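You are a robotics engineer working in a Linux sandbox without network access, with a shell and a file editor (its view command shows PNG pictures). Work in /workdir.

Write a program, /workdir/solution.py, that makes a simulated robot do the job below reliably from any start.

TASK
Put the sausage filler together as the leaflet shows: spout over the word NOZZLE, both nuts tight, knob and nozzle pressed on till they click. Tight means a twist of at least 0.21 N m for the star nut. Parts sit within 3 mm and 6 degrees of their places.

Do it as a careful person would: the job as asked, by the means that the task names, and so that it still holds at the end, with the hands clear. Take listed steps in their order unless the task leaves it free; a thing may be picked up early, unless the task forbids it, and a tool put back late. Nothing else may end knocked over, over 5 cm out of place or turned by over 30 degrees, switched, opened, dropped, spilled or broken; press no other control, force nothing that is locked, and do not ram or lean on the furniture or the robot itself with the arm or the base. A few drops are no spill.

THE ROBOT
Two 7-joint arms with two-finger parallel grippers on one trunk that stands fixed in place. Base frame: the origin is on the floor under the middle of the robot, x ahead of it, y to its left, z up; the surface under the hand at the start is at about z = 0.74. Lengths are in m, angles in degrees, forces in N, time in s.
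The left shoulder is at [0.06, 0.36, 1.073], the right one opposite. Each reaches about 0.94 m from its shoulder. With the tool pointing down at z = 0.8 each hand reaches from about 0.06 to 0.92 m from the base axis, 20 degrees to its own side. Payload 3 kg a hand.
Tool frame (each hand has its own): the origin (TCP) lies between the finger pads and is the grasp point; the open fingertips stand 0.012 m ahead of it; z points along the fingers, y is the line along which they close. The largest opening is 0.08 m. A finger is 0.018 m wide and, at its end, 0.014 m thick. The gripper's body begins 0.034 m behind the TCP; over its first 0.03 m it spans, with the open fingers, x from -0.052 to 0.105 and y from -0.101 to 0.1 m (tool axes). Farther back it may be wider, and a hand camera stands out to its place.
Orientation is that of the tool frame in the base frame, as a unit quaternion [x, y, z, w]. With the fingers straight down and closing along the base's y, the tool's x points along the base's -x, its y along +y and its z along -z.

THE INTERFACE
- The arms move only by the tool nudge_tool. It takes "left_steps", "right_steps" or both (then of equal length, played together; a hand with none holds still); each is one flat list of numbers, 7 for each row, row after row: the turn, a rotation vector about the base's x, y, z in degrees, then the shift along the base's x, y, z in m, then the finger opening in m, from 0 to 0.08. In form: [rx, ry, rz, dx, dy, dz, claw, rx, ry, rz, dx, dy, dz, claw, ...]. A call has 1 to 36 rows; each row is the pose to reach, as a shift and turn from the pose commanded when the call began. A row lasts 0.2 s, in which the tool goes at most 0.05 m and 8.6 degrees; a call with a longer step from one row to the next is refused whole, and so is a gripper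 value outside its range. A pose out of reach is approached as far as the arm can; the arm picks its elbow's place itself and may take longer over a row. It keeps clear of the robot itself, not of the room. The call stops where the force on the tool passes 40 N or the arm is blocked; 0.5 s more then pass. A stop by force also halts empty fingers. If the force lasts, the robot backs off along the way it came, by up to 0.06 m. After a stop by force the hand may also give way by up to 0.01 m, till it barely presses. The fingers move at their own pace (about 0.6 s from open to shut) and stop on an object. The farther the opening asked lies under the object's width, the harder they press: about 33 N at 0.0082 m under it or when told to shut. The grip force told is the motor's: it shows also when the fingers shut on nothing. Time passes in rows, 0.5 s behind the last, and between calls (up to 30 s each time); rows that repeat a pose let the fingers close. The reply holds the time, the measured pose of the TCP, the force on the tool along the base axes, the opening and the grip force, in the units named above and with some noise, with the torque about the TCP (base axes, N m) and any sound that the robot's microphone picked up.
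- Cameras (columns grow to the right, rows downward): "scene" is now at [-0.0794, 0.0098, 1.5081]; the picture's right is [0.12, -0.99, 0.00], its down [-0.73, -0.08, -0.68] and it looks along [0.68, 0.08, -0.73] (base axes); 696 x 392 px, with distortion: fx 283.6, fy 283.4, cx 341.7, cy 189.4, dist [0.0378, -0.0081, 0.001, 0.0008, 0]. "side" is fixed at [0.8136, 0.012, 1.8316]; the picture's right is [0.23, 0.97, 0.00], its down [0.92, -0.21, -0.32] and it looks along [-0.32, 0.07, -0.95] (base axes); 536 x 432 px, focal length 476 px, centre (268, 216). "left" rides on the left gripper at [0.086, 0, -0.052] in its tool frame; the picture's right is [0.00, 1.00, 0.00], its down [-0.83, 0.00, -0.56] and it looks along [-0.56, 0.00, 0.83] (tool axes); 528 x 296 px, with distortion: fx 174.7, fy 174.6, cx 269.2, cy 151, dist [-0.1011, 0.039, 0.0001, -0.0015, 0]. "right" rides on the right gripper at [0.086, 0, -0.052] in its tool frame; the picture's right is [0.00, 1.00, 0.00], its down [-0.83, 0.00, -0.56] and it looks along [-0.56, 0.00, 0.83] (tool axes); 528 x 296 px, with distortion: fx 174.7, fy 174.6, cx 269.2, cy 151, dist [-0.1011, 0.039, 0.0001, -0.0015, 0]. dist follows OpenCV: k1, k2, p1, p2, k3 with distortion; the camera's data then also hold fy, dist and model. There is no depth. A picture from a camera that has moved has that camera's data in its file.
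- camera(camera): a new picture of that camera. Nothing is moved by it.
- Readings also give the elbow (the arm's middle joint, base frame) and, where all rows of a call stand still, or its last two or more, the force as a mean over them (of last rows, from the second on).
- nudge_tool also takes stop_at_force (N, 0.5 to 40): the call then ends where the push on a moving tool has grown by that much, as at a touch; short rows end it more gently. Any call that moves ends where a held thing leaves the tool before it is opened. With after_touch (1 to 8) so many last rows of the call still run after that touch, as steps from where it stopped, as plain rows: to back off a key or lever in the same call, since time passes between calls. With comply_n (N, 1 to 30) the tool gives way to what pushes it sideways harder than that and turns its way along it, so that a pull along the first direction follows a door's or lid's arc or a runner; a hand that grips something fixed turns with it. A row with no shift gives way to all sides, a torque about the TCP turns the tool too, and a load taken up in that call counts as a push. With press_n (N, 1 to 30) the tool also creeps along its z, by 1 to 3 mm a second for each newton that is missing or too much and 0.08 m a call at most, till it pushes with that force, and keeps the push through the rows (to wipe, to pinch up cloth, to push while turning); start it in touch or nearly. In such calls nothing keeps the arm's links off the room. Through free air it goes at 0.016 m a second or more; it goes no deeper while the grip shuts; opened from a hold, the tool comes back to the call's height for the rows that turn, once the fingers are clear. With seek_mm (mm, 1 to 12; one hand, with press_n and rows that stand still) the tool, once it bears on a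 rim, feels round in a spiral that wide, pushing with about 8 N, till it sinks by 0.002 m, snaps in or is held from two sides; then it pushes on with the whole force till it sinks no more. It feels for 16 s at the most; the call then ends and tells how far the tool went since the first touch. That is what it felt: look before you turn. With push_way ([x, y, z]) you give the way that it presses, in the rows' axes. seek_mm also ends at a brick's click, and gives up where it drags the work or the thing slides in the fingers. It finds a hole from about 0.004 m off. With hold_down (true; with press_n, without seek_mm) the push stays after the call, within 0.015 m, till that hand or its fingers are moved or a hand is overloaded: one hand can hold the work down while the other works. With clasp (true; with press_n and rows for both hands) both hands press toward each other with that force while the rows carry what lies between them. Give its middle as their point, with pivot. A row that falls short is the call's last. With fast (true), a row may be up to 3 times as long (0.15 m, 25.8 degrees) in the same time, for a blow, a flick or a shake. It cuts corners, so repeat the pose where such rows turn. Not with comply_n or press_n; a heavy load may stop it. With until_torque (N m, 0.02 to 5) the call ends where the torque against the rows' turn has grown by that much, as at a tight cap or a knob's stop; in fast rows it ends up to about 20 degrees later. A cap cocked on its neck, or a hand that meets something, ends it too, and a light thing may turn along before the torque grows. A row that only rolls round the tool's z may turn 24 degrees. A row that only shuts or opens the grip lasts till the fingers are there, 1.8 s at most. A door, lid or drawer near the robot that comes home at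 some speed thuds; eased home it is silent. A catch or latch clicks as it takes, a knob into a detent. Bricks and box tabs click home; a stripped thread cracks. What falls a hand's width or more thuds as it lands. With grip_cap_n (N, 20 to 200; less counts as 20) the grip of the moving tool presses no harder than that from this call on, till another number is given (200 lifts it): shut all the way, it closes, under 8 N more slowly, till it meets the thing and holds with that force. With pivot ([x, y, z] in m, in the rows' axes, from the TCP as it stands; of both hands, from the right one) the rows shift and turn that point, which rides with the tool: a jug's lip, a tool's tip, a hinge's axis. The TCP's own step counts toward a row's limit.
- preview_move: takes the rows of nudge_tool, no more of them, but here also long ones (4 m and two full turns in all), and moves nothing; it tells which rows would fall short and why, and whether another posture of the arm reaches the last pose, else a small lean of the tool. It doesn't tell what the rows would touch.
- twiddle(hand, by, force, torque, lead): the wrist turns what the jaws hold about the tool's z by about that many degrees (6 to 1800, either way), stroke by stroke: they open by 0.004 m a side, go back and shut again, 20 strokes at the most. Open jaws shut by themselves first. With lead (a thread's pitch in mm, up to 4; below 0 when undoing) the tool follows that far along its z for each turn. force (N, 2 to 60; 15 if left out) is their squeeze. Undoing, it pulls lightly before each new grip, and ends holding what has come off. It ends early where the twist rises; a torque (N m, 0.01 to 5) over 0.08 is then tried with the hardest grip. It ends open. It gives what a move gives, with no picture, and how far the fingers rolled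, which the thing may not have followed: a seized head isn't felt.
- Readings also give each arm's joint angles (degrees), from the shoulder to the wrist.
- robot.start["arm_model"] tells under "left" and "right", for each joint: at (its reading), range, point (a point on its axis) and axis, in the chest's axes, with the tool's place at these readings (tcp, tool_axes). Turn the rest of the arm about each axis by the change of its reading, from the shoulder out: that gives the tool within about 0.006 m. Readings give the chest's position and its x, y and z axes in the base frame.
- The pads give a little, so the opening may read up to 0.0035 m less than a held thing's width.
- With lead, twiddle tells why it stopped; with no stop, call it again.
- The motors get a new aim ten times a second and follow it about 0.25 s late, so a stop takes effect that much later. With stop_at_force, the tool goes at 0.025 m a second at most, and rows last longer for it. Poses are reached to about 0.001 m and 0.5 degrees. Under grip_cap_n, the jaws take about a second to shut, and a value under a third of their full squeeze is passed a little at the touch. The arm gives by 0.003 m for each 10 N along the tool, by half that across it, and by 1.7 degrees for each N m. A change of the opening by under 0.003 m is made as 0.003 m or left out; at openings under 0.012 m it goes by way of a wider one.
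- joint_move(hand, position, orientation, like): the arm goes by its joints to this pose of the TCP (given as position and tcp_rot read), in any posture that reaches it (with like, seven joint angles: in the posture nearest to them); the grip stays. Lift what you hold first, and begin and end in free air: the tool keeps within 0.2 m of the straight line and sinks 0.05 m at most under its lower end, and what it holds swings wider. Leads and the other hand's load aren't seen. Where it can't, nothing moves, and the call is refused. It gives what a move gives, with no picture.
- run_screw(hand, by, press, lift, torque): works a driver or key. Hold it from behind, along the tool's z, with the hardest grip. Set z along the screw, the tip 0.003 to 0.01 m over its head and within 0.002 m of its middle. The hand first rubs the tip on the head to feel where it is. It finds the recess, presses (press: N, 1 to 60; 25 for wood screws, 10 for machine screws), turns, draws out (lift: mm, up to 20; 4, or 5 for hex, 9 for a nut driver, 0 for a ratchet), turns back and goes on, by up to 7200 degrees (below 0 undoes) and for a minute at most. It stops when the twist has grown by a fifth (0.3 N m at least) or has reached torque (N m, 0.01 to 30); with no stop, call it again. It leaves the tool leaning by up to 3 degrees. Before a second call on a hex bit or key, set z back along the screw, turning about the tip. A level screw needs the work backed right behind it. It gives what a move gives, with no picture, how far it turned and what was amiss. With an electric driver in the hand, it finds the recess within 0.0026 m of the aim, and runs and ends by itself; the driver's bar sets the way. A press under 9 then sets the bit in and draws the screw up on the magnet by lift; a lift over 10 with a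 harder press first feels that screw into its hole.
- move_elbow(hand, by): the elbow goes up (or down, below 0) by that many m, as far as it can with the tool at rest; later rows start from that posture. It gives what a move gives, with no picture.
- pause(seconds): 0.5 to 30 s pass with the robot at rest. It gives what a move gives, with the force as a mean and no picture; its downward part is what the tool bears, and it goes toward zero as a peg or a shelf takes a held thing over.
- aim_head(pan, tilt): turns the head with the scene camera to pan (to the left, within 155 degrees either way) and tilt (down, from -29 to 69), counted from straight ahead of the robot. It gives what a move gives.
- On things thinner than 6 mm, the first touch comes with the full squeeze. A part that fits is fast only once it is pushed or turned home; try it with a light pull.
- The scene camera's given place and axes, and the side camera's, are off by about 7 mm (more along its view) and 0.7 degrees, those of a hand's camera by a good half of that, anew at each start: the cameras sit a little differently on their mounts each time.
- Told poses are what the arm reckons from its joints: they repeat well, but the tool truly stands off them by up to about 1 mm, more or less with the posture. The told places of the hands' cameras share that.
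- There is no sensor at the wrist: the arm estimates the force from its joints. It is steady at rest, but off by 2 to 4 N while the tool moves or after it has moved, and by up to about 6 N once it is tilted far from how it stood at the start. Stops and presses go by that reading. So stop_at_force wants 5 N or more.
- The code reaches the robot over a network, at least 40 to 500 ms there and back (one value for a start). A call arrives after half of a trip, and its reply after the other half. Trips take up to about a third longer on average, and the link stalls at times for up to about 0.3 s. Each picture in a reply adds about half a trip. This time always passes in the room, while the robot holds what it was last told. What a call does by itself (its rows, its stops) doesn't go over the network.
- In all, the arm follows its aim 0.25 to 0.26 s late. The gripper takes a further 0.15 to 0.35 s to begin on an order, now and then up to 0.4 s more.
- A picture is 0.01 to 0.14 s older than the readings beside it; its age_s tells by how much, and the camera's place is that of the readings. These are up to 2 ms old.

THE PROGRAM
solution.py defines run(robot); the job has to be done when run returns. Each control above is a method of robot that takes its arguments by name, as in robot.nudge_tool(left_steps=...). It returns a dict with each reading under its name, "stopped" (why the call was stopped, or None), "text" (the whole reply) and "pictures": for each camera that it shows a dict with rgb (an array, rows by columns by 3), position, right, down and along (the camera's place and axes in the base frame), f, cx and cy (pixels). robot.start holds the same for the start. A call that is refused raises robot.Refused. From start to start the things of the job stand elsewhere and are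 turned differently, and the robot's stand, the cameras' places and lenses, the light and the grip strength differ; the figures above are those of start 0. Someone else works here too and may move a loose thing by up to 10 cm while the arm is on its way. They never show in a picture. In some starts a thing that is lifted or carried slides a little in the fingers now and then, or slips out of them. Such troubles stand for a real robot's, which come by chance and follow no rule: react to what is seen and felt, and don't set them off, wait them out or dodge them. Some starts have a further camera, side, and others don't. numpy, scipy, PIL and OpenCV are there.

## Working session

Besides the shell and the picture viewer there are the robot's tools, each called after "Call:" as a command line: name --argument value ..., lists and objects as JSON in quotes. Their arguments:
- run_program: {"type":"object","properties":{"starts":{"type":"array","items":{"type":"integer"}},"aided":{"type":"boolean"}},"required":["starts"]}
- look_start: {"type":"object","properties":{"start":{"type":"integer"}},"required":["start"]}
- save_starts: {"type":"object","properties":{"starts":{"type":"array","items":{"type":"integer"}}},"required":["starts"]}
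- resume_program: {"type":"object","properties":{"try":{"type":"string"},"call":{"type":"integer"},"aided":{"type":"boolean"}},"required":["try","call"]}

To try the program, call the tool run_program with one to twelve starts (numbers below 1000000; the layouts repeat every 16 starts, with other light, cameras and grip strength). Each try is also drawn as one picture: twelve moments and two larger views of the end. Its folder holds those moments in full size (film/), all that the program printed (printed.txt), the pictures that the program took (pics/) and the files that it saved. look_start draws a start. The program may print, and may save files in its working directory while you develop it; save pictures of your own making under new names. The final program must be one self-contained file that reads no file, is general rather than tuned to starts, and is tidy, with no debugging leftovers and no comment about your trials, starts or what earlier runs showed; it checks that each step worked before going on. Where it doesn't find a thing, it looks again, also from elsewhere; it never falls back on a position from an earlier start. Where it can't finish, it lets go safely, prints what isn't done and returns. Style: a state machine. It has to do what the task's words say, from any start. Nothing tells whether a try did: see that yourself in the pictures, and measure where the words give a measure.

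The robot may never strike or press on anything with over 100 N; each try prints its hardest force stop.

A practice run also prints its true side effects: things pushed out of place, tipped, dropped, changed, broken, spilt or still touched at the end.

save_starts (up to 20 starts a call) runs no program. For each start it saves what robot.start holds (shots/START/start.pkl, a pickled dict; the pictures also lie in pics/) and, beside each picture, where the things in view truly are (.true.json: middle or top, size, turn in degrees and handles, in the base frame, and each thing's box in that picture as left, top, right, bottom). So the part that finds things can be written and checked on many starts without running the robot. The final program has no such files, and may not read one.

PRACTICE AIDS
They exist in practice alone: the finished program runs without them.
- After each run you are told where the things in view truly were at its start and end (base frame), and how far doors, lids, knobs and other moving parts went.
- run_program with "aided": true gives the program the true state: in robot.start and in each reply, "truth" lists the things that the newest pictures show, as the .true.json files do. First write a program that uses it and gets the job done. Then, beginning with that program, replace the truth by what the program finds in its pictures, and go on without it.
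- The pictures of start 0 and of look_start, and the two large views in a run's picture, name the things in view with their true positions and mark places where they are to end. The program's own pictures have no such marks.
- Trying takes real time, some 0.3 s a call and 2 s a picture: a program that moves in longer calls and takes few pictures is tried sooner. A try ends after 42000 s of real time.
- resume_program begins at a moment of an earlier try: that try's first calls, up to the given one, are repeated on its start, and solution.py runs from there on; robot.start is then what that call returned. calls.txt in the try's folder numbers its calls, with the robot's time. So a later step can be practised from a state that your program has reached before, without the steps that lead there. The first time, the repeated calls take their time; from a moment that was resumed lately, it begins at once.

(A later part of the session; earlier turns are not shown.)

```bash
cd /workdir && cat src/45_plan.py
```

```text
# ---------------------------------------------------------------- steps and grips

# A part's seat on its base. Along its way in, counted back from the seat: where it is clear of everything,
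# where it enters and where the hand lets go; and the push (N) that seats it.
Step = namedtuple("Step", "name kind base seat clear mouth short push")
STEPS = [
    Step("outlet head", "head", "stand", at_mm(0, 0, 16), 12 * MM, 4 * MM, 0, 8),
    Step("sealing ring", "ring", "head", at_mm(0, 0, 33.5), 14 * MM, 14 * MM, 12.5 * MM, 0),
    Step("barrel", "barrel", "head", at_mm(0, 0, 38.5), 9 * MM, 9 * MM, 0, 14),
    Step("plunger", "plunger", "barrel", at_mm(0, 0, 0), 105 * MM, 105 * MM, 0, 28),
    Step("cross bar", "bar", "stand", at_mm(0, 0, 159.5), 62 * MM, 29 * MM, 0, 0),
    Step("guide bush", "bush", "plunger", at_mm(0, 0, 107), 60 * MM, 60 * MM, 0, 22),
    Step("right star nut", "nut", "stand", at_mm(0, -ROD_Y, 171.5), 17 * MM, 17 * MM, 7.3 * MM, 0),
    Step("left star nut", "nut", "stand", at_mm(0, ROD_Y, 171.5), 17 * MM, 17 * MM, 7.3 * MM, 0),
    Step("knob", "knob", "plunger", at_mm(0, 0, 154.3), 13 * MM, 13 * MM, 0, 28),
    Step("nozzle", "nozzle", "head", at_mm(-40, 0, 18.5, turn(EY, -90)), 16 * MM, 16 * MM, 0, 28),
]

# In mm: the height on the part's axis that the pads take, how far the TCP stays behind it,
# how far it lies aside along the closing line, and the part's width there.
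Grip = namedtuple("Grip", "height back aside width")
GRIPS = {"head": Grip(43, 5, 32.5, 5), "ring": Grip(5, 9.5, 26.5, 7), "barrel": Grip(95, 3, 0, 60),
         "plunger": Grip(158, 2, 0, 10), "bar": Grip(8, 7, 0, 36), "bush": Grip(18, 9, 0, 28), "nut": Grip(15, 8, 0, 31),
         "knob": Grip(20.5, 2, 0, 43), "nozzle": Grip(19.5, 4, 0, 26)}
RIGHTING_GRIPS = {"head": [Grip(40, 0, 0, 69)], "plunger": [Grip(42, 0, 0, 10)], "bush": [Grip(15, 0, 0, 28)],
                  "nozzle": [GRIPS["nozzle"], Grip(44, 0, 0, 19), Grip(58, 0, 0, 16)]}
# In mm: the height on the part at which the fingertips can press it home, and their opening for that.
BEARINGS = {"head": (47, 52), "ring": (5, 25), "barrel": (105, 44), "plunger": (167, 0), "bar": (12, 0), "bush": (20, 14),
            "nut": (22, 0), "knob": (30, 0), "nozzle": (85, 0)}
BAR_OFF_CENTRE = 35.0
PLAY = 19 * MM
HOVER = 0.06
AMPLE = 4 * MM
NEVER = math.inf

Grasp = namedtuple("Grasp", "pose width cost")
Plan = namedtuple("Plan", "cost arm grasp direct room")


def grasp_of(grip, spin, lean=0.0, along=0.0):
    """A grasp, with the tool's pose in the part's frame."""
    tool = spun(np.eye(4), spin) @ at_mm(along, grip.aside, grip.height, attitude(0, lean)) @ at_mm(0, 0, -grip.back)
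    return Grasp(tool, grip.width * MM, 0.0)


def fitting_grasps(part):
    """The grasps with which the part can go straight into its seat."""
    grip = GRIPS[part.kind]
    if part.kind == "nozzle":
        return [grasp_of(grip, heading(part.pose[2, :3]), lean) for lean in (62, 65, 68)] if part.tilt > 60 else []
    if part.tilt > 25:
        return []
    if part.kind == "bar":
        return [grasp_of(grip, spin, lean, BAR_OFF_CENTRE)._replace(cost=lean / 5) for spin in (90, -90) for lean in (0, 10)]
    spins = range(-90, 270, 36) if part.kind == "nut" else range(0, 360, 15)
    return [grasp_of(grip, spin, lean) for lean in ((0, 15, -15) if part.kind == "plunger" else (0,)) for spin in spins]


def relay_grasps(part):
    """The grasps with which the part can be stood up or laid down elsewhere."""
    if part.tilt < 25:
        grip = GRIPS[part.kind]._replace(height=78, width=14) if part.kind == "nozzle" else GRIPS[part.kind]
        if part.kind == "bar":
            return [grasp_of(grip, spin, 0, along) for spin in (90, -90) for along in (-25, 0, 25)]
        spins = range(-90, 270, 36) if part.kind == "nut" else range(0, 360, 15)
        return [grasp_of(grip, spin, lean) for spin in spins for lean in ((0,) if grip.aside else (0, 20, -20))]
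    grasps, up = [], part.pose[2, :3]
    for grip, back, spin, lean in itertools.product(RIGHTING_GRIPS.get(part.kind, [GRIPS[part.kind]]), (2, 5, 8), (0, 180),
                                                    (-15, 0, 15, 25, 31, 38, 45, 52)):
        grasp = grasp_of(grip._replace(back=back), heading(up) + spin, (lean - part.tilt) if spin else (part.tilt - lean))
        for skew in (0, -20, 20, -35, 35, -45, 45) if part.kind == "nozzle" and lean < 20 else (0,):
            grasps.append(Grasp(turned(grasp.pose, turn(up, skew), EZ * grip.height * MM),
                                grasp.width + abs(skew) * 0.4 * MM, back / 6 + abs(skew) / 10 + (grip.width < 20)))
    return grasps


def held_by(grasp):
    """The part's pose in the tool's frame once the pads have turned it square to them."""
    held = inverse(grasp.pose)
    return turned(held, swing(held[:3, 2], held[:3, 2] * (1, 0, 1)), np.zeros(3))


def aligned(kind, seat, held, rotation):
    """The tool's pose that has the held part at its seat, as near to the rotation as the part's symmetry allows."""
    m = seat[:3, :3].T @ rotation @ held[:3, :3]
    spin = math.degrees(math.atan2(m[1, 0] - m[0, 1], m[0, 0] + m[1, 1]))
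    if kind in ("head", "bar"):
        spin -= wrap(spin, PERIOD[kind])
    return spun(seat, spin) @ inverse(held)


def load_box(part, held):
    return held @ pose(part.shape.middle), (part.shape.high - part.shape.low) / 2


class Planner:
    """Chooses arms, grips and ways for handling one part, clear of everything else in the scene."""

    def __init__(self, scene, arms, part=None, busy=()):
        self.scene, self.arms, self.part = scene, arms, part
        rests = [thing for thing in scene.fixtures if part and thing.kind == f"{part.kind} rests"]
        self.cloud = np.vstack([scene.cloud(part, *rests), *(wires(arm.boxes(arm.pose, arm.opening)) for arm in busy)])
        self.known = {}

    def room(self, boxes):
        """How far the boxes stay from the things, and from the board and the table."""
        edges = wires(boxes)
        near = np.all((self.cloud > edges.min(0) - 0.05) & (self.cloud < edges.max(0) + 0.05), 1)
        return min(gap(self.cloud[near], boxes), gap(edges, self.scene.walls)), gap(edges, self.scene.floors)

    def strain(self, arm, tool, opening, lift=HOVER):
        """The cost of coming down to this pose: low with room and reach to spare, NEVER without."""
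        key = (arm.side, opening, lift, (np.round(tool, 4) + 0.0).tobytes())
            self.known[key] = NEVER
            slack = min(arm.slack(tool), arm.slack(raised(tool, lift)))
            if slack > 0:
                room, floor = self.room(arm.boxes(tool, opening))
                if min(room, floor) > 0.5 * MM:
                    room = min(room, self.room(arm.boxes(raised(tool, 0.03), opening))[0])
                if min(room, floor) > 0.5 * MM:
                    self.known[key] = (20 * MM / min(room + 2 * MM, 20 * MM) + 3 * MM / min(floor + MM, 4 * MM)
                                       + max(0.04 - slack, 0) / 0.015 + arm.awkwardness(tool))

    def pick_cost(self, arm, grasp):
        if gap(self.part.shape.cloud, placed(grasp.pose, HAND_BOXES)) < 2 * MM:
            return NEVER
        tool = self.part.pose @ grasp.pose
        failures = sum(hand is arm and np.linalg.norm(rotvec(tool[:3, :3] @ tried.T)) < 0.3 for hand, tried in self.part.failed)
        return (grasp.cost + angle(tool[:3, 2], -EZ) / 15 + 2 * failures
                + self.strain(arm, tool, min(grasp.width + PLAY, OPEN)))

    def seating(self, arm, step, held):
        """The cost and the tool's pose for bringing the part, held like this, into its seat."""
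        if step.kind == "nut" and angle(held[:3, 2], -EZ) > 5:
            return NEVER, None
        seat = self.scene.seat(step)
        seat = shifted(seat, seat[:3, 2] * step.short)
        yaws = [0] if step.kind == "nozzle" else range(0, 360, 15)
        tools = [aligned(step.kind, seat, held, self.scene.stand.pose[:3, :3] @ attitude(yaw)) for yaw in yaws]
        opening = GRIPS[step.kind].width * MM + PLAY * 0.6
        return min(((self.strain(arm, tool, opening, step.clear + 0.04), tool) for tool in tools), key=lambda found: found[0])

    def spots(self):
        """Places on the board that both arms reach and that have free room round them, the best first."""
        points = apply(self.scene.board, lattice((0.12, 0.02), (0.36, 0.02), (0, 1)))
        room = cKDTree(self.cloud[:, :2]).query(points[:, :2])[0]
        reach = [min(arm.slack(pose(point + EZ * 0.1, DOWN)) for arm in self.arms) for point in points]
        worth = (np.minimum(room, 0.08) + np.minimum(self.scene.within_board(points), 0.06) + np.clip(reach, -0.02, 0.03)
                 - 0.03 * np.linalg.norm(points - self.part.middle, axis=1))
        chosen = []
        for k in np.argsort(-worth):
            if room[k] > self.part.shape.high[0] + 0.015 and all(flat(points[k] - other) > 0.08 for other in chosen):
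                chosen.append(points[k])
        return chosen[:3]

    def put_down(self, arm, held, width, spots):
        """The cost and the tool's pose for setting the held part on the board: upright, or else lying toward the robot."""
        part, best = self.part, (NEVER, None)
        axis, lying = DOWN @ held[:3, 2], float(np.clip(part.tilt, 60, 95))
        for tilt, extra in [(95, 0)] if part.kind == "nozzle" else [(0, 0), (lying, 12)]:
            wanted = turn(EZ, heading(axis)) @ turn(EY, tilt) @ EZ
            full = angle(axis, wanted)
            for lean, (rank, spot), yaw in itertools.product(
                    sorted({min(full, most) for most in (62, 52, 45, 38, 31, 25)}, reverse=True), enumerate(spots), range(0, 360, 30)):
                if full - lean > (0.1 if part.shape.high[2] > 0.1 else 16):
                    continue
                rotation = turn(EZ, yaw) @ (turn(np.cross(axis, wanted), lean) @ DOWN if lean > 0.1 else DOWN)
                cost = extra + (full - lean) / 4 + lean / 20 + rank / 2 + (angle(rotation @ held[:3, 2], -EX) / 15 if tilt else 0)
                if cost + 1.7 < best[0]:
                    points = apply(pose(rotation=rotation) @ held, part.shape.cloud)
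                    tool = pose(spot - np.r_[(points.min(0) + points.max(0))[:2] / 2, points[:, 2].min()], rotation)
                    if self.room([load_box(part, tool @ held)])[0] > 8 * MM:
                        cost += self.strain(arm, tool, min(width + PLAY, OPEN))
                        best = min(best, (cost, tool), key=lambda found: found[0])
        return best

    def plan(self, step, direct):
        """The cheapest way to take the part up, either to fit it or to set it down better; None where there is none."""
        best = None
        spots = [] if direct else self.spots()
        grasps = fitting_grasps(self.part) if direct else relay_grasps(self.part)
        picks = [(self.pick_cost(arm, grasp), arm, grasp) for arm in self.arms for grasp in grasps]
        for cost, arm, grasp in sorted(picks, key=lambda pick: pick[0]):
            if cost + 2 >= (best.cost if best else NEVER):
                break
            held = held_by(grasp)
            cost += (self.seating(arm, step, held) if direct else self.put_down(arm, held, grasp.width, spots))[0]
            if cost < (best.cost if best else NEVER):
                room = self.room(arm.boxes(self.part.pose @ grasp.pose, min(grasp.width + PLAY, OPEN)))[0]
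                best = Plan(cost, arm, grasp, direct, room)
        return best

    def presses(self):
        """Arms and poses with which the shut fingertips can bear on the thick end of the lying part."""
        part, grip = self.part, GRIPS[self.part.kind]
        top = apply(part.pose, EZ * (grip.height - 6) * MM) + EZ * grip.width * MM / 2
        found = []
        for arm, side, skew, lean, roll in itertools.product(self.arms, (90, -90), (0, 15, -15), range(-30, 31, 10), (0, 15, -15, 28, -28)):
            rotation = attitude(heading(part.pose[:3, 2]) + side + skew, lean) @ turn(EX, roll)
            tool = pose(top, rotation) @ at_mm(0, 0, -FINGERTIP / MM)
            found.append((self.strain(arm, tool, 0.0) + abs(skew) / 12 + abs(lean) / 7 + abs(roll) / 9, arm, tool))
        return [press for press in sorted(found, key=lambda press: press[0])[:12] if press[0] < NEVER]

    def drag(self):
        """The arm, its pose and the shift that draw a part lying too near a wall to where it can be gripped, or None."""
        part, best = self.part, (NEVER, None)
        body, things = apply(part.pose, part.shape.cloud), cKDTree(self.cloud)
        grasps = [grasp_of(GRIPS[part.kind], heading(part.pose[2, :3]) + spin, lean)
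                  for spin, lean in ((0, part.tilt), (180, -part.tilt))]

        def free(shift):
            points = body + shift
            return min(gap(points, self.scene.walls), things.query(points)[0].min(), gap(points + EZ * 6 * MM, self.scene.floors))

        least = min(free(np.zeros(3)), 3 * MM) - MM
        for (cost, arm, tool), end, aside in itertools.product(self.presses(), (0, 180), range(-35, 36, 5)):
            way = level(heading(part.pose[:3, 2]) + end + aside)
            for length in np.arange(0.02, 0.3, 0.02):
                total = cost + abs(aside) / 6 + length / 0.04
                if total >= best[0] or free(way * length) < least or self.strain(arm, shifted(tool, way * length), 0.0) == NEVER:
                    break
                if any(self.strain(hand, shifted(part.pose, way * (length - 0.015)) @ grasp.pose, grasp.width + PLAY) < 6
                       for hand in self.arms for grasp in grasps):
                    best = (total, (arm, tool, way * length))
        return best[1]

    def bearing(self, step):
        """The arm, its pose and its opening for pressing the part home with the fingertips."""
        height, opening = BEARINGS[step.kind]
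        place = self.part.pose
        if step.kind == "nozzle":
            tools = [pose(apply(place, EZ * (height + 9) * MM), attitude(heading(place[:3, 2]) + yaw)) for yaw in (0, 180)]
        else:
            aside = BAR_OFF_CENTRE * (step.kind == "bar")
            tools = [place @ at_mm(0, side * aside, height + FINGERTIP / MM, attitude(yaw))
                     for side in (1, -1) for yaw in range(0, 360, 15)]
        cost, arm, tool = min(((self.strain(arm, tool, opening * MM), arm, tool) for arm in self.arms for tool in tools),
                              key=lambda found: found[0])
        return (arm, tool, opening * MM) if cost < NEVER else None

    def viewpoints(self, points, others, count):
        """An arm and up to so many poses from which it sees the points past the others, from different sides."""
        found, chosen, centre = [], [], points.mean(0)
        for arm, distance, tilt, yaw in itertools.product(self.arms, (0.2, 0.26, 0.33), (5, 30), range(0, 360, 30)):
            tool = looking_at(centre, attitude(yaw, tilt), distance)
            if arm.slack(tool) > 0.015:
                share = in_sight(points, apply(tool, CAMERA[:3, 3]), others).mean()
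                found += [(distance * 20 + arm.awkwardness(tool) - 5 * share, arm, tool)] * bool(share > 0.1)
        for _, arm, tool in sorted(found, key=lambda view: view[0]):
            ray = apply(tool, CAMERA[:3, 3]) - centre
            if len(chosen) < count and all(hand is arm and angle(ray, other) > 25 for hand, _, other in chosen):
                if min(self.room(arm.boxes(tool, OPEN))) > 0.03 and self.route(arm, tool):
                    chosen.append((arm, tool, ray))
        return [(arm, tool) for arm, tool, _ in chosen]

    def route(self, arm, goal, load=()):
        """Waypoints to the goal: up, across as low as there is room, and down. None where there is no such way."""
        start, best = arm.pose, (8 * MM, None)
        low = max(start[2, 3], goal[2, 3])
        if flat(goal[:3, 3] - start[:3, 3]) > 0.06:
            sag = max([FINGERTIP, *(start[2, 3] - wires(placed(start, load))[:, 2] if load else [])])
            low = max(low, self.scene.loose_top(self.part) + sag + 0.015)
        for height in np.arange(low, max(low, 1.2) + 0.01, 0.015):
            over = [raised(t, height - t[2, 3]) for t in (start, goal)]
            room = 0.05
            for tool in over[:1] + arm.line(*over, 0.03, 12):
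                if room > best[0]:
                    room = min(room, *self.room(arm.boxes(tool, max(arm.claw, arm.opening)) + placed(tool, load)))
                    room = room if arm.slack(tool) > min(arm.slack(start), 0) - 2 * MM else 0.0
            if room > best[0]:
                best = (room, over + [goal])
            if room > 0.025:
                break
        return best[1]
```

```bash
cd /workdir && cat src/50_worker.py
```

```text
# ---------------------------------------------------------------- moving and looking

BOARD_TOP = 0.752
SEEN = 0.16
TOUCH = 7.0
# For the left hand, mirrored for the right: the spot looked at (from the stand), yaw, tilt, distance and opening.
SURVEY_VIEWS = [((-0.04, 0.34), 0, 20, 0.33, 0.08), ((0.02, 0.36), 45, 15, 0.33, 0.05), ((-0.08, 0.28), -70, 15, 0.33, 0.02),
                ((0.02, 0.08), -50, 20, 0.33, 0.065), ((-0.12, 0.08), 0, 25, 0.31, 0.035), ((0.0, 0.12), 0, 0, 0.37, 0.08)]


class Setback(Exception):
    """Something went other than planned, so that the hands have to come clear and look again."""


class OutOfReach(Setback):
    """The hand met nothing, but can't get to where it was sent."""


class Load:
    """A part in a hand: its pose in the tool's frame and the opening at which it is held."""

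    def __init__(self, arm, part, held):
        self.arm, self.part, self.held, self.width = arm, part, held, arm.opening
        self.best = 1.0
        part.held = True

    @property
    def pose(self):
        return self.arm.pose @ self.held

    @property
    def lost(self):
        return self.arm.opening < 0.4 * self.width


class Worker:
    """Moves the arms through the scene and keeps the scene up to date from what they see."""

    def __init__(self, robot):
        self.rig = Rig(robot)
        self.arms = self.rig.arms
        self.hand = self.arms[0]
        self.scene = self.load = None

    # ------------------------------------------------------------ moving

    def other(self, arm):
        return self.arms[arm is self.arms[0]]

    def mind_load(self):
        if self.load and self.load.lost:
            self.load.part.pose = self.load.pose
            raise Setback(f"the {self.load.part.kind} slipped out of the fingers")

    def go(self, arm, *targets, within=3 * MM, **options):
        """Moves through free air."""
        stopped = arm.move(*targets, **options)
        self.mind_load()
        if not stopped and np.linalg.norm(arm.position - targets[-1][:3, 3]) > within:
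            stopped = arm.move(targets[-1], **options)
            self.mind_load()
        if stopped:
            if self.scene:
                self.scene.stand.sure = False
            raise Setback(f"the {arm.side} hand met something")
        if np.linalg.norm(arm.position - targets[-1][:3, 3]) > 8 * MM:
            raise OutOfReach(f"the {arm.side} hand can't reach that far")

    def edge_to(self, arm, target):
        """Moves exactly to the target among things, slowly enough to stop at a touch."""
        self.go(arm, target, within=0.3 * MM, step=5 * MM, spin=3, stop_at_force=10)

    def feel(self, arm, target, force=TOUCH, step=1.5 * MM):
        """Creeps toward the target; tells whether something stopped the hand."""
        stopped = arm.move(target, step=step, spin=2, stop_at_force=force)
        self.mind_load()
        return bool(stopped)

    def travel(self, arm, goal, claw=None, busy=()):
        """Goes to the goal over everything in the scene, with the other arm out of the way unless it is busy."""
        if not busy:
            self.park(self.other(arm))
            self.hand = arm
        self.cross(arm, goal, claw, busy)

    def cross(self, arm, goal, claw=None, busy=()):
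        load = self.load if self.load and self.load.arm is arm else None
        arm.claw = arm.claw if claw is None else claw
        if self.scene is None:
            route = [raised(arm.pose, max(1.05 - arm.position[2], 0)), goal, goal]
        else:
            planner = Planner(self.scene, self.arms, load and load.part, busy)
            route = planner.route(arm, goal, [load_box(load.part, load.held)] if load else [])
        if route is None:
            raise OutOfReach(f"the {arm.side} hand has no free way")
        self.go(arm, *route[:-1])
        if route[-2][2, 3] > goal[2, 3] + 0.1 * MM:
            self.go(arm, goal, step=0.015)

    def park(self, arm, busy=()):
        aside = pose([0.62, 0.58 * arm.sign, 1.07], attitude())
        if np.linalg.norm(arm.position - aside[:3, 3]) > 0.02:
            self.cross(arm, aside, busy=busy)
            arm.unwind()

    def let_go(self, way=EZ):
        """Opens the hand and draws it back along the way."""
        arm, part = self.load.arm, self.load.part
        opening = self.load.width + PLAY * 0.7
        if not self.load.lost:
            part.pose = self.load.pose
        part.held, self.load = False, None
        arm.grip(opening)
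        if self.feel(arm, shifted(arm.pose, way * 0.045), 12, 5 * MM):
            raise Setback(f"the {arm.side} hand caught on something")

    # ------------------------------------------------------------ looking over the whole place

    def glimpse_stand(self):
        """Roughly where the stand is, by the head's camera."""
        views = [View(self.rig.readings["pictures"][camera]) for camera in ("scene", "left", "right")]
        for arm in self.arms:
            self.park(arm)
        for pan in (0, 25, -25):
            self.rig.call("aim_head", pan=pan, tilt=48)
            views.append(View(self.rig.call("camera", camera="scene")["pictures"]["scene"]))
            score, stand = rough_stand(views, BOARD_TOP)
            if score > 0.3:
                return stand
        raise Setback("the stand is nowhere to be seen")

    def sweep(self, stand):
        """Views of the whole board, a group for each arm."""
        groups = []
        for arm in self.arms:
            groups.append([])
            self.park(self.other(arm))
            for (x, y), yaw, tilt, distance, opening in SURVEY_VIEWS:
                tool = looking_at(stand[:3, 3] + [x, y * arm.sign, 0.022], attitude(yaw * arm.sign, tilt), distance)
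                if self.scene is None:
                    self.go(arm, tool, claw=opening)
                else:
                    self.cross(arm, raised(tool, 0.03), OPEN)
                groups[-1].append(arm.look())
        return groups

    def calibrate(self, groups):
        """Learns how the hands' cameras sit and what they make of grey; gives the stand's pose."""
        mounts = [rough_mount(views[:3]) for views in groups]
        for mount, views in zip(mounts, groups):
            for view in views:
                view.remount(mount)
        near = [view for views in groups for view in views[3:5]]
        stand = rough_stand(near, BOARD_TOP)[1]
        stand = search(SHAPES["stand"], [spun(stand, yaw) for yaw in range(-4, 5, 2)], near,
                       lattice((6 * MM, 2 * MM), (6 * MM, 2 * MM), (12 * MM, 3 * MM)))[0]
        mounts, stand = calibrate(groups, mounts, stand)
        if agreement(SHAPES["stand"], stand, near) < SURE:
            raise Setback("the stand doesn't show clearly")
        band = lattice((0.085, 0.005), (0.12, 0.005), (0, 1))
        band = apply(stand, band[np.max(np.abs(band[:, :2]) - SHAPES["stand"].high[:2], 1) > 0.01])
        for arm, mount in zip(self.arms, mounts):
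            arm.mount = mount
        self.balance(groups, band)
        return facing_the_word(near, stand)

    def balance(self, groups, points):
        """Takes the colour at these points of the board for each camera's grey."""
        for arm, views in zip(self.arms, groups):
            arm.grey = views[0].grey + np.median(np.vstack([view.tones(points[view.sees(points)]) for view in views]), 0)
            for view in views:
                view.grey = arm.grey.astype(np.float32)

    def take_stock(self, groups, stand):
        """Builds the scene from the survey's views."""
        views = groups[0] + groups[1]
        board = find_board(views, stand)
        board = spun(board, 180) if board[0, 0] < 0 else board
        self.balance(groups, apply(board, lattice((0.14, 0.02), (0.4, 0.02), (0, 1))))
        scene = Scene(board, find_leaflet(groups[0][3:] + groups[1][3:], board), stand)
        mosaic = Mosaic(views, *scene.bounds)
        for kind in [*list(LOOKS)[1:], "nut"]:
            place, score = find(kind, mosaic, scene, scene.others())
            thing = Thing(kind, scene.grounded(kind, place) if score > SEEN else None)
            thing.sure = score > SURE and thing.tilt < 25
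            if kind == "holder":
                scene.fixtures += [thing] * bool(score > SEEN)
            else:
                scene.loose.append(thing)
            if f"{kind} rests" in SHAPES and thing.pose is not None and place[2, 3] > scene.board_top + 4 * MM:
                axes = place if kind == "bar" else board
                scene.fixtures.append(Thing(f"{kind} rests", pose([*place[:2, 3], scene.board_top], axes[:3, :3])))
        return scene

    # ------------------------------------------------------------ looking at one thing

    def views_of(self, points, part, count):
        """New views of these points of the part, from different sides."""
        views, points = [], points[::len(points) // 40 + 1]
        for arm, tool in Planner(self.scene, self.arms).viewpoints(points, self.scene.others(part), count):
            try:
                self.travel(arm, tool, OPEN)
            except OutOfReach:
                continue
            views.append(arm.look())
        return views

    def look_closely(self, part):
        """Looks for a loose part round where it was last seen; tells whether it showed."""
        if part.pose is None:
            return False
        centre = np.r_[part.middle[:2], self.scene.board_top + 0.01]
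        for _ in range(2):
            views, others = self.views_of(centre + lattice((0.01, 0.01), (0.01, 0.01), (0, 1)), part, 3), self.scene.others(part)
            if not views:
                return False
            found = [settle(part.kind, part.pose, views, others)] * bool(self.scene.rests(part))
            if not (found and found[0][1] > SURE):
                found.append(find(part.kind, Mosaic(views, centre - 0.16, centre + 0.16), self.scene, others))
            place, score = max(found, key=lambda candidate: candidate[1])
            if score < SEEN:
                return False
            part.pose = self.scene.grounded(part.kind, place)
            if flat(part.middle - centre) < 0.04:
                break
            centre[:2] = part.middle[:2]
        part.pose = robot_side_up(part)
        part.sure = score > 1.5 * SEEN
        return part.sure

    def look_everywhere(self, part, mistaken):
        """Takes the likeliest place on the whole board for the part's, other than the mistaken ones."""
        groups = self.sweep(self.scene.stand.pose)
        views = groups[0] + groups[1]
        self.track_stand(views)
        part.pose = find(part.kind, Mosaic(views, *self.scene.bounds), self.scene,
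                         self.scene.others(part) + [(part.shape, place) for place in mistaken])[0]

    def follow(self, part, views, least):
        """Refines a loose part's place; tells whether the newest view still shows it there, at least so well."""
        others = self.scene.others(part)
        prior = leeway([3 * MM, 3 * MM, 0.02 * MM], [0.02, 0.02, 5]) if part.square else leeway([3 * MM, 3 * MM, 0.7 * MM], 4)
        place = fit(part.shape, part.pose, views, prior, others)
        nearby = search(part.shape, [part.pose], views[-1:], lattice((0.02, 0.001), (0.02, 0.001), (0, 1)), others)[0]
        score, rival = (agreement(part.shape, t, views[-1:], others) for t in (place, fit(part.shape, nearby, views[-1:], prior, others)))
        part.sure = score > max(least, 0.8 * rival)
        if part.sure:
            part.pose = place
        return part.sure

    def notice_changes(self, view, part):
        """Doubts the other loose parts that this view should show clearly and doesn't."""
        for thing in self.scene.loose:
            if thing is not part and thing.sure and flat(thing.middle - part.middle) < 0.25:
                others = self.scene.others(thing)
                if view.sees(apply(thing.pose, thing.shape.cloud), others).mean() > 0.8:
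                    place = fit(thing.shape, thing.pose, [view], leeway([2 * MM, 2 * MM, MM], [0.1, 0.1, 3]), others, most=120)
                    thing.sure = merit(thing.kind, place, [view], others) > 0.6 * SEEN

    def track_stand(self, views):
        """Refines the place of the stand with all that is on it; tells whether the views show it there."""
        scene = self.scene
        filler = Assembly([(thing.shape, thing.pose) for thing in scene.fitted])
        others = scene.others(*scene.fitted)
        slid = search(filler, [spun(scene.stand.pose, yaw) for yaw in range(-9, 10, 3)], views,
                      lattice((0.022, 0.002), (0.022, 0.002), (0, 1)), others, 50)[0]
        place, slid = (fit(filler, guess, views, leeway([3 * MM, 3 * MM, 0.3 * MM], [0.02, 0.02, 2]), others)
                       for guess in (scene.stand.pose, slid))
        score, rival = (agreement(filler, t, views, others) for t in (place, slid))
        if rival > 1.1 * score:
            place, score = slid, rival
        scene.stand.sure = score > 0.3
        if scene.stand.sure:
            scene.move_stand(place)
        return scene.stand.sure

    def refind_stand(self):
        """Looks for the stand afresh, taking it to be turned by less than a right angle."""
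        scene = self.scene
        groups = self.sweep(scene.stand.pose)
        near = groups[0][3:] + groups[1][3:]
        score, place = rough_stand(near, scene.board_top)
        if score > 0.1:
            scene.move_stand(max(place, spun(place, 180), key=lambda t: t[:3, 0] @ scene.stand.pose[:3, 0]))
        return self.track_stand(near)

    def see_load(self, view):
        """Refines how the held part sits in the hand, where it may have slid or turned between the pads."""
        load, axes = self.load, view.tool[:3, :3]
        shape, others = load.part.shape, self.scene.others(load.part)
        expected = view.tool @ load.held
        pads = inverse(load.held)[:3, 3]

        def fitted(guess, degrees):
            place = fit(shape, guess, [view], leeway([2 * MM, MM, MM], degrees, axes), others, pivot=pads)
            return agreement(shape, place, [view], others), place

        score, place = fitted(expected, [0.5, 1, 3])
        if score < 0.9 * load.best:
            guesses = [turned(expected, turn(axes[:, 1], tilt), view.tool[:3, 3]) for tilt in range(-30, 31, 3)]
            shifts = lattice((9 * MM, MM), (0, 1), (12 * MM, MM)) @ axes.T
            slid = max((fitted(guess, [1, 3, 3]) for guess in search(shape, guesses, [view], shifts, others)[:4]),
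                       key=lambda found: found[0])
            if slid[0] > 1.1 * score:
                score, place = slid
        load.best = max(load.best, score) if load.best < 1 else score
        load.held, load.part.pose, view.carried = inverse(view.tool) @ place, place, [(shape, place)]
        return score
```

```bash
cd /workdir && sed -n 1,330p src/60_job.py
```

```text
# ---------------------------------------------------------------- the job

HOME = 2 * MM
PITCH = 1.25
NUT_GRIP, NUT_OPENING = 23 * MM, 47 * MM
STROKE = 108.0
MOST_TWIST = 0.7
BRACE = 29.0
MOST_ROUNDS = 30


class State(Enum):
    SURVEY = auto()
    PLAN = auto()
    SEARCH = auto()
    DRAG = auto()
    PICK = auto()
    SET_DOWN = auto()
    AIM = auto()
    INSERT = auto()
    CHECK = auto()
    PINCH = auto()
    PRESS = auto()
    SCREW = auto()
    RECOVER = auto()
    REVIEW = auto()
    GIVE_UP = auto()
    END = auto()


class Job(Worker):
    """The state machine. Each state is the method of its name and returns the next state."""

    def __init__(self, robot):
        super().__init__(robot)
        self.done = 0
        self.part = self.choice = self.drag_plan = self.helper = self.rotation = self.base_on_stand = None
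        self.offered = False
        self.clicks, self.felt = 0, NEVER
        self.counts = Counter()

    def run(self):
        state = State.SURVEY
        while state is not State.END:
            try:
                state = getattr(self, state.name.lower())()
            except (Setback, self.rig.robot.Refused) as trouble:
                print(f"{state.name.lower()}: {trouble}")
                state = State.END if state is State.GIVE_UP else State.RECOVER

    @property
    def step(self):
        return STEPS[min(self.done, len(STEPS) - 1)]

    def tally(self, *what):
        """Counts one more of these within the present step, and tells how many there have been."""
        self.counts[(self.done, *what)] += 1
        return self.counts[(self.done, *what)]

    # ------------------------------------------------------------ finding and choosing

    def survey(self):
        groups = self.sweep(self.glimpse_stand())
        self.scene = self.take_stock(groups, self.calibrate(groups))
        return State.PLAN

    def plan(self):
        if self.done == len(STEPS):
            return State.REVIEW
        if self.tally("rounds") > MOST_ROUNDS:
            return State.GIVE_UP
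        scene, self.offered = self.scene, False
        parts = self.parts_in_order()
        for thing in [scene.stand, *parts]:
            if not thing.sure and (thing in (scene.stand, parts[0]) or self.tally("doubts", id(thing)) <= 2):
                self.part = thing
                return State.SEARCH
        if self.on_its_way(parts[0].pose):
            self.part, self.offered = parts[0], True
            return State.CHECK
        if self.done == 0:
            for k, part in list(enumerate(parts))[1:]:
                if part.sure and self.counts[0, "settled", k] < 2:
                    self.tally("settled", k)
                    later = self.best_plan(scene.after(STEPS[:k], parts[:k]), STEPS[k], part)
                    state = None if later and later.room >= AMPLE else self.make_room(STEPS[k], part, later)
                    if state:
                        return state
                    self.tally("settled", k)
        self.part, self.choice = parts[0], self.best_plan(scene, self.step, parts[0])
        if self.choice:
            return State.PICK
        return self.make_room(self.step, parts[0]) or self.clear_away(parts[0]) or State.GIVE_UP

    def parts_in_order(self):
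        """The loose parts, one for each step that is still to come."""
        left = sorted(self.scene.loose, key=lambda thing: 9.0 if thing.pose is None else thing.pose[1, 3] - self.on_its_way(thing.pose))
        parts = []
        for step in STEPS[self.done:]:
            parts.append(next(thing for thing in left if thing.kind == step.kind and thing not in parts))
        return parts

    def best_plan(self, scene, step, part):
        """Straight into the seat where there is room for that, else by way of a better place on the board."""
        planner = Planner(scene, self.arms, part)
        direct = planner.plan(step, True)
        if direct and (direct.room >= AMPLE or self.counts[self.done, "moved", id(part)] >= 2):
            return direct
        return max(filter(None, (direct, planner.plan(step, False))), key=lambda plan: min(plan.room, AMPLE), default=None)

    def make_room(self, step, part, later=None):
        """The state that brings an awkward part to a better place now, or None."""
        planner = Planner(self.scene, self.arms, part)
        relay = planner.plan(step, False)
        if relay and relay.room > (later.room + MM if later else 0):
            self.part, self.choice = part, relay
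            return State.PICK
        self.drag_plan = None if later or part.kind != "nozzle" else planner.drag()
        if self.drag_plan:
            self.part = part
            return State.DRAG
        return None

    def clear_away(self, part):
        """The state that moves the part's nearest neighbour out of the way, or None."""
        near = [thing for thing in self.scene.loose if thing is not part and thing.sure and flat(thing.middle - part.middle) < 0.14]
        for thing in sorted(near, key=lambda thing: flat(thing.middle - part.middle)):
            self.part, self.choice = thing, Planner(self.scene, self.arms, thing).plan(None, False)
            if self.choice:
                return State.PICK
        return None

    def search(self):
        part, mistaken = self.part, []
        if part is self.scene.stand:
            return State.PLAN if self.refind_stand() or self.tally("lost stand") < 3 else State.GIVE_UP
        if self.look_closely(part):
            return State.PLAN
        for _ in range(2):
            self.look_everywhere(part, mistaken)
            if self.look_closely(part):
                return State.PLAN
            mistaken += [part.pose] * (part.pose is not None)
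        part.pose = None
        return State.PLAN if self.tally("lost", id(part)) < 3 else State.GIVE_UP

    # ------------------------------------------------------------ handling loose parts

    def come_over(self, arm, grasp, opening):
        """Brings the hand to just over its pose on the part, looking on the way; False if things have changed."""
        part, views = self.part, []
        for height in (None, HOVER, 0.025):
            tool = part.pose @ grasp
            if height is None:
                self.travel(arm, raised(tool, max(self.scene.loose_top() + 0.03 - tool[2, 3], 0.1)), opening)
            else:
                self.go(arm, raised(tool, height), step=0.02)
            views.append(arm.look())
            if height is None:
                doubts = sum(not thing.sure for thing in self.scene.loose)
                self.notice_changes(views[0], part)
                if sum(not thing.sure for thing in self.scene.loose) > doubts and self.tally("changes") <= 2:
                    return False
                if part.kind == "head" and abs(spout_turn(part.pose, views, self.scene.others(part))) > 20 and self.tally("turned") <= 2:
                    part.sure = False
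                    return False
            if not self.follow(part, views[-2:], 0.15 if height == 0.025 else 0.28):
                return False
        return True

    def drag(self):
        arm, tool, shift = self.drag_plan
        part = self.part
        grasp = inverse(part.pose) @ tool
        if not self.come_over(arm, grasp, 0.0):
            return State.PLAN
        part.sure = False
        if self.feel(arm, raised(part.pose @ grasp, -8 * MM)):
            start = arm.pose
            arm.play(arm.path([shifted(start, shift)], 6 * MM), press_n=6.0, push_way=[0.0, 0.0, -1.0])
            part.pose = shifted(part.pose, (arm.position - start[:3, 3]) * (1, 1, 0))
        self.go(arm, raised(arm.pose, HOVER), step=0.015)
        self.counts[self.done, "settled", len(STEPS) - 1] = 0
        return State.PLAN

    def pick(self):
        arm, grasp, part = self.choice.arm, self.choice.grasp, self.part
        part.failed.append((arm, (part.pose @ grasp.pose)[:3, :3]))
        if not self.come_over(arm, grasp.pose, min(grasp.width + PLAY, OPEN)):
            part.failed.pop()
            return State.PLAN
        tool = part.pose @ grasp.pose
        self.edge_to(arm, raised(tool, 0.025))
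        if self.feel(arm, tool, step=2.5 * MM):
            if arm.position[2] > tool[2, 3] + 2 * MM:
                raise Setback(f"the fingers met something on their way to the {part.kind}")
            self.go(arm, raised(arm.pose, MM))
        arm.grip(0.0)
        if not 0.4 * grasp.width < arm.opening < grasp.width + 6 * MM:
            raise Setback(f"the fingers didn't shut on the {part.kind}")
        self.load = Load(arm, part, held_by(grasp._replace(pose=inverse(part.pose) @ arm.pose)))
        if self.feel(arm, raised(arm.pose, 0.04), 11, 5 * MM):
            self.go(arm, tool, step=5 * MM)
            self.let_go()
            raise Setback(f"the {part.kind} doesn't come up")
        if self.see_load(arm.look()) < SEEN:
            raise Setback(f"the {part.kind} doesn't show in the hand")
        part.failed.pop()
        return State.AIM if self.choice.direct else State.SET_DOWN

    def set_down(self):
        load, arm = self.load, self.load.arm
        planner = Planner(self.scene, self.arms, load.part)
        self.tally("moved", id(load.part))
        for height in (HOVER, 0.012):
            tool = planner.put_down(arm, load.held, load.width, planner.spots())[1]
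            if tool is None:
                raise Setback(f"there is no place for the {load.part.kind}")
            self.travel(arm, raised(tool, height)) if height == HOVER else self.go(arm, raised(tool, height), step=0.015)
            self.see_load(arm.look())
        self.feel(arm, raised(tool, -8 * MM), 6)
        self.go(arm, raised(arm.pose, 0.7 * MM))
        load.part.sure = False
        self.let_go()
        return State.PLAN

    # ------------------------------------------------------------ fitting

    def tool_for(self, out):
        """The tool's pose that has the held part this far out of its seat."""
        seat = self.scene.seat(self.step)
        return aligned(self.step.kind, shifted(seat, seat[:3, 2] * out), self.load.held, self.rotation)

    def way_left(self, place):
        """How far a part at this place still has to go in."""
        return (inverse(self.scene.seat(self.step)) @ place)[2, 3]

    def on_its_way(self, place):
        """Whether a part at this place sits in its seat or squarely on the way into it."""
        step, off = self.step, inverse(self.scene.seat(self.step)) @ place
        return bool(flat(off[:3, 3]) < 5 * MM and -5 * MM < off[2, 3] < step.clear + 2 * MM and angle(off[:3, 2], EZ) < 10
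                    and (step.kind != "head" or abs(heading(off[:3, 0])) < 10))

    def see_seat(self, views):
        """Refines the held part from the newest view, and its seat from all the views since the stand last moved."""
        scene = self.scene
        self.see_load(views[-1])
        before, base = scene.stand.pose, scene.base(self.step)
        base.pose = before @ self.base_on_stand
        shown = self.track_stand(views[-1:])
        if len(views) == 1 and not shown:
            raise Setback("the stand isn't where it was")
        if shown and flat(scene.stand.pose[:3, 3] - before[:3, 3]) > 4 * MM:
            del views[:-1]
        self.track_stand(views)
        scene.stand.sure = True
        if base is not scene.stand:
            base.pose = fit(base.shape, base.pose, views, leeway([0.3 * MM, 0.3 * MM, 0.05 * MM], [0.05, 0.05, 0.7]),
                            scene.others(base), (2, 1.5, 1.2))

    def aim(self):
        step, load, arm = self.step, self.load, self.load.arm
        tool = Planner(self.scene, self.arms, load.part).seating(arm, step, load.held)[1]
        if tool is None or self.tally("aims") % 4 == 0:
            return State.SET_DOWN
        self.rotation = tool[:3, :3]
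        self.base_on_stand = inverse(self.scene.stand.pose) @ self.scene.base(step).pose
        over = self.tool_for(step.clear + 0.015)
        if step.kind == "nozzle":
            watch = raised(over, 0.05)
        else:
            rise = max(self.scene.board_top + 0.215 - (over @ load.held)[2, 3], 0)
            aside = over[:3, 1] * np.sign(over[:3, 1] @ (arm.position - over[:3, 3]))
            watch = shifted(over, aside * 0.05 + EZ * rise)
        if not self.helper:
            self.travel(arm, watch)
        views = [arm.look()]
        self.see_seat(views)
        if step.kind == "nozzle":
            self.brace()
            self.edge_to(arm, watch)
            views.append(arm.look())
            self.see_seat(views)
        else:
            self.go(arm, raised(self.tool_for(step.clear + 0.015), rise), step=0.025)
        for out in dict.fromkeys((step.clear + 0.01, step.clear + 4 * MM)):
            self.edge_to(arm, self.tool_for(out))
            views.append(arm.look())
            self.see_seat(views)
        return State.INSERT

    def brace(self):
        """Has the free hand hold the filler down by its knob, so that it doesn't slide off."""
        if not self.helper:
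            busy = self.hand
            knob = next(thing for thing in self.scene.fitted if thing.kind == "knob")
            bearing = Planner(self.scene, [self.other(busy)], knob, [busy]).bearing(STEPS[-2])
            if bearing:
                self.helper, tool, opening = bearing
                self.travel(self.helper, raised(tool, 0.02), opening, [busy])
                self.feel(self.helper, raised(tool, -5 * MM))
                self.helper.push(BRACE, -EZ, hold_down=True)

    def unbrace(self):
        if self.helper:
            helper, self.helper = self.helper, None
            helper.relax(-EZ)
            self.go(helper, raised(helper.pose, 0.04), step=0.015)
            self.park(helper, [self.other(helper)])

    def insert(self):
        step, load, arm = self.step, self.load, self.load.arm
        way = -self.scene.seat(step)[:3, 2]
        self.edge_to(arm, self.tool_for(step.clear + 3 * MM))
        if step.clear > step.mouth:
            self.feel(arm, self.tool_for(step.mouth + 3 * MM), step=3 * MM)
        self.offered, self.felt = True, NEVER
        if not (self.hop_in(way) if step.kind == "plunger" else self.seek_in(way)):
            self.go(arm, shifted(arm.pose, -way * (step.clear + 0.015 - self.way_left(load.pose))), step=5 * MM)
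            self.offered = False
            return State.AIM
        if step.push:
            self.push_home(arm, step.push, way, self.way_left(load.pose))
        if step.kind == "nut":
            self.twiddle(arm, 360)
        else:
            self.see_load(arm.look())
        if step.kind == "ring":
            self.go(arm, raised(arm.pose, MM))
        self.let_go(-arm.pose[:3, 2])
```

```bash
cd /workdir && sed -n 330,600p src/60_job.py
```

```text
        self.let_go(-arm.pose[:3, 2])
        return State.CHECK

    def seek_in(self, way):
        """Takes the part through the seat's mouth, feeling round for it if need be; tells whether it went in."""
        step, load, arm = self.step, self.load, self.load.arm
        entered = max(step.mouth - 2.5 * MM, step.short + 3 * MM)
        self.feel(arm, self.tool_for(step.short - 4 * MM))
        if self.way_left(load.pose) < entered:
            return True
        arm.push(8, way, seek_mm=4)
        self.mind_load()
        arm.relax(way)
        self.see_load(arm.look())
        left = self.way_left(load.pose)
        if left < entered and not step.push:
            self.feel(arm, shifted(arm.pose, way * max(left - step.short + 4 * MM, MM)))
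        return left < entered

    def hop_in(self, way):
        """The same for the long plunger, which would tip in the fingers if it were rubbed on the rim."""
        step, load, arm = self.step, self.load, self.load.arm
        for aside in [np.zeros(3)] + [level(degrees) * 1.7 * MM for degrees in (0, 180, 60, 240, 120, 300)]:
            self.edge_to(arm, shifted(self.tool_for(step.mouth + 3 * MM), aside))
            self.feel(arm, shifted(self.tool_for(step.mouth - 0.012), aside))
            if self.way_left(load.pose) > step.mouth - 6 * MM:
                arm.push(step.push, way, 1.0)
                self.mind_load()
                arm.relax(way)
            if self.way_left(load.pose) < step.mouth - 6 * MM:
                return True
            self.go(arm, raised(arm.pose, 5 * MM))
            self.see_load(arm.look())
        return False

    def push_home(self, arm, force, way, left):
        """Presses on till the part clicks or goes no farther."""
        start, clicks = arm.position, self.rig.clicks
        for _ in range(10):
            before = arm.position
            arm.push(force, way, 2.0 if left > 0.02 else 1.0)
            self.mind_load()
            if self.rig.clicks > clicks or (arm.position - before) @ way < 0.7 * MM or (arm.position - start) @ way > left + 5 * MM:
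                break
        arm.relax(way)

    def locate(self, step, part, views):
        """The part's place on its way into its seat, or where the hand left it, and how well it shows there."""
        seat, others = self.scene.seat(step), self.scene.others(part)

        def shown(place):
            if part.kind == "plunger":
                return 0.6 * agreement(part.shape, place, views, others)
            return merit(part.kind, place, views, others, 0.5)

        spins = range(0, 72, 9) if step.kind == "nut" else [0]
        guesses = [spun(shifted(seat, seat[:3, 2] * out), spin) for out in np.arange(0, step.clear + MM, 2 * MM) for spin in spins]
        prior = leeway([MM, MM, 2 * MM], [2, 2, 4], seat[:3, :3])
        places = [fit(part.shape, guess, views, prior, others, (3, 2, 1.5, 1.2)) for guess in (max(guesses, key=shown), part.pose)]
        return max(((place, shown(place)) for place in places), key=lambda found: found[1])

    def check(self):
        """Sees where the part came to rest: in its seat, on its way in, or elsewhere."""
        step, part, scene = self.step, self.part, self.scene
        views = [self.hand.look()]
        self.unbrace()
        views += self.views_of(apply(scene.seat(step), part.shape.cloud), part, 2)
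        if not self.track_stand(views):
            return State.PLAN
        place, score = self.locate(step, part, views)
        part.sure = score > SEEN
        if part.sure:
            part.pose = place
        if not (part.sure and self.on_its_way(place)):
            return State.PLAN
        if step.kind == "nut":
            return State.SCREW
        seat = scene.seat(step)
        off = inverse(seat) @ place
        left = min(off[2, 3], self.felt)
        if step.kind in ("knob", "nozzle"):
            home = self.rig.clicks > self.clicks and left < 2 * HOME
        else:
            home = left < (4 * HOME if step.kind == "ring" else HOME) and angle(off[:3, 2], EZ) < 4
        if not home:
            if self.tally("presses") <= 3:
                return State.PRESS
            if left > 3 * MM or angle(off[:3, 2], EZ) > 6:
                return State.GIVE_UP
        part.pose = spun(seat @ pose(off[:3, 3] * (1, 1, 0) * (step.base == "stand")), heading(off[:3, 0]))
        return State.PINCH if step.kind == "head" else self.advance()

    def pinch(self):
        """Brings the spout right over the word by shutting the fingers on it, which turns the head in its seat."""
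        scene, head = self.scene, self.part
        straight = pose(head.pose[:3, 3], scene.stand.pose[:3, :3])
        planner = Planner(scene, self.arms, head)
        ways = [(arm, straight @ at_mm(-49, 0, 21.5, attitude(yaw, tilt))) for arm in self.arms for yaw in (0, 180) for tilt in (0, 12)]
        cost, arm, tool = min(((planner.strain(arm, tool, 0.04) + 2 * (arm is not self.hand), arm, tool) for arm, tool in ways),
                              key=lambda way: way[0])
        if cost == NEVER:
            return self.clear_away(head) or self.advance()
        self.travel(arm, raised(tool, 0.04), 0.04)
        self.edge_to(arm, raised(tool, 0.025))
        self.edge_to(arm, tool)
        arm.grip(0.0)
        width = arm.opening
        arm.grip(0.04)
        self.go(arm, raised(tool, 0.045), step=0.015)
        if not 0.012 < width < 0.023:
            head.sure = False
            return State.PLAN
        head.pose = straight
        return self.advance()

    def advance(self):
        self.scene.loose.remove(self.part)
        self.scene.fitted.append(self.part)
        self.done, self.clicks, self.felt = self.done + 1, self.rig.clicks, NEVER
        return State.PLAN

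    def press(self):
        """Presses the part home with the fingertips."""
        step, scene = self.step, self.scene
        bearing = Planner(scene, self.arms, self.part).bearing(step)
        if bearing is None:
            return State.CHECK
        arm, tool, opening = bearing
        way = -scene.seat(step)[:3, 2]
        self.travel(arm, shifted(tool, -way * 0.015), opening)
        if step.kind == "nozzle":
            self.brace()
        if self.feel(arm, shifted(tool, way * 0.01)):
            self.push_home(arm, min(step.push + 6, 30), way, self.way_left(self.part.pose))
            if step.kind != "nozzle":
                self.felt = self.way_left(shifted(self.part.pose, arm.position - tool[:3, 3]))
        self.go(arm, shifted(arm.pose, -way * 0.015), raised(shifted(arm.pose, -way * 0.015), 0.04), step=0.01)
        return State.CHECK

    # ------------------------------------------------------------ the nuts

    def twiddle(self, arm, degrees):
        self.rig.call("twiddle", hand=arm.side, by=float(degrees), lead=PITCH)
        arm.claw = arm.opening

    def see_nut(self, arm, nut):
        """How far the nut's foot stands over the bar, and how the nut is turned on the stand."""
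        scene, view = self.scene, arm.look()
        others = scene.others(nut)
        guess = search(nut.shape, [spun(nut.pose, spin) for spin in range(0, 72, 6)], [view],
                       lattice((MM, MM), (MM, MM), (3 * MM, 0.5 * MM)), others)[0]
        nut.pose = fit(nut.shape, guess, [view], leeway([0.4 * MM, 0.4 * MM, 2 * MM], [0.3, 0.3, 5]), others, (2, 1.5, 1.2))
        if merit("nut", nut.pose, [view], others) < 0.7 * SEEN or not self.track_stand([view]):
            raise Setback("the nut doesn't show on its rod")
        return self.way_left(nut.pose), heading((inverse(scene.stand.pose) @ nut.pose)[:3, 0])

    def stroke_start(self, arm, nut):
        """The pose on the nut from which a stroke keeps the fingers away from the plunger's rod."""
        return pose(nut.pose[:3, 3] + EZ * NUT_GRIP, self.scene.stand.pose[:3, :3] @ attitude(STROKE / 2 - 90 * arm.sign))

    def reach_round(self, nut):
        """Brings the open fingers round the nut; gives the arm."""
        arm = min(self.arms, key=lambda arm: arm.awkwardness(self.stroke_start(arm, nut)) + (arm is not self.hand))
        self.travel(arm, raised(self.stroke_start(arm, nut), 0.04), NUT_OPENING)
        self.see_nut(arm, nut)
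        self.edge_to(arm, raised(self.stroke_start(arm, nut), 0.02))
        self.edge_to(arm, self.stroke_start(arm, nut))
        return arm

    def run_down(self, nut):
        """Screws the nut down till it stands just over the bar."""
        arm = self.reach_round(nut)
        for _ in range(8):
            left = self.see_nut(arm, nut)[0]
            if left < MM:
                return self.go(arm, raised(arm.pose, 0.04), step=0.015)
            self.go(arm, self.stroke_start(arm, nut), claw=NUT_OPENING)
            self.twiddle(arm, np.clip((left / MM - 0.6) / PITCH * 360, 90, 720))
            nut.pose = pose([*nut.pose[:2, 3], arm.position[2] - NUT_GRIP], nut.pose[:3, :3])
        raise Setback("the nut doesn't run down")

    def tighten(self, nut):
        """Gives the nut a few strokes with the hardest grip, as long as it follows them; tells whether it turned at all."""
        arm = self.reach_round(nut)
        spin, strokes = self.see_nut(arm, nut)[1], 0
        while strokes < 3:
            start, before = self.stroke_start(arm, nut), spin
            self.go(arm, start, within=0.5 * MM, claw=NUT_OPENING)
            arm.grip(0.0)
            stopped = arm.move(raised(spun(start, STROKE), -PITCH * MM * STROKE / 360), spin=6, until_torque=MOST_TWIST)
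            arm.grip(NUT_OPENING)
            left, spin = self.see_nut(arm, nut)
            if stopped or abs(wrap(spin - before, PERIOD["nut"])) < 10:
                if left > 3 * MM:
                    raise Setback("the nut jams over the bar")
                break
            strokes += 1
        self.go(arm, raised(arm.pose, 0.04), step=0.015)
        return strokes > 0

    def screw(self):
        """The first nut stops short of the bar, which it would tilt; then both are tightened by turns till neither gives."""
        self.run_down(self.part)
        nuts = [thing for thing in self.scene.fitted if thing.kind == "nut"] + [self.part]
        if len(nuts) == 1:
            return self.advance()
        firm = 0
        for nut in nuts * 7:
            firm = 0 if self.tighten(nut) else firm + 1
            if firm == 2:
                return self.advance()
        return State.GIVE_UP

    # ------------------------------------------------------------ trouble and the end

    def recover(self):
        if self.tally("setbacks") > 10:
            return State.GIVE_UP
        if self.scene is None:
            return State.SURVEY
        if self.load and not self.load.lost and not self.offered and self.tally("kept") % 3:
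            self.go(self.load.arm, raised(self.load.arm.pose, 0.03), step=0.01)
            self.unbrace()
            return State.SET_DOWN
        self.come_clear()
        if self.offered:
            return State.CHECK
        if self.part:
            self.part.sure = False
        return State.PLAN

    def come_clear(self):
        """Opens the hand that is at work and lifts it."""
        if self.load:
            self.let_go()
        else:
            self.hand.grip(max(self.hand.claw, self.hand.opening + 0.012))
            self.feel(self.hand, raised(self.hand.pose, 0.045), 15, 5 * MM)
        self.unbrace()

    def review(self):
        """With the hands clear, sees that the parts on the outside are still in their seats."""
        scene = self.scene
        views = self.views_of(np.vstack([apply(thing.pose, thing.shape.cloud) for thing in scene.fitted[-5:]]), None, 3)
        self.track_stand(views)
        amiss = []
        for step, part in list(zip(STEPS, scene.fitted[1:]))[-4:]:
            place, score = self.locate(step, part, views)
            if score < 0.7 * SEEN or np.linalg.norm(place[:3, 3] - scene.seat(step)[:3, 3]) > 4 * MM:
                amiss.append(step.name)
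        for arm in self.arms:
            self.park(arm)
        print("Not seen in place: " + ", ".join(amiss) + "." if amiss else "The sausage filler is put together.")
        return State.END

    def give_up(self):
        print("Not done: " + ", ".join(step.name for step in STEPS[self.done:]) + ".")
        if self.load and not self.load.lost and not self.offered:
            self.set_down()
        self.come_clear()
        for arm in self.arms:
            self.park(arm)
        return State.END


def run(robot):
    Job(robot).run()
```

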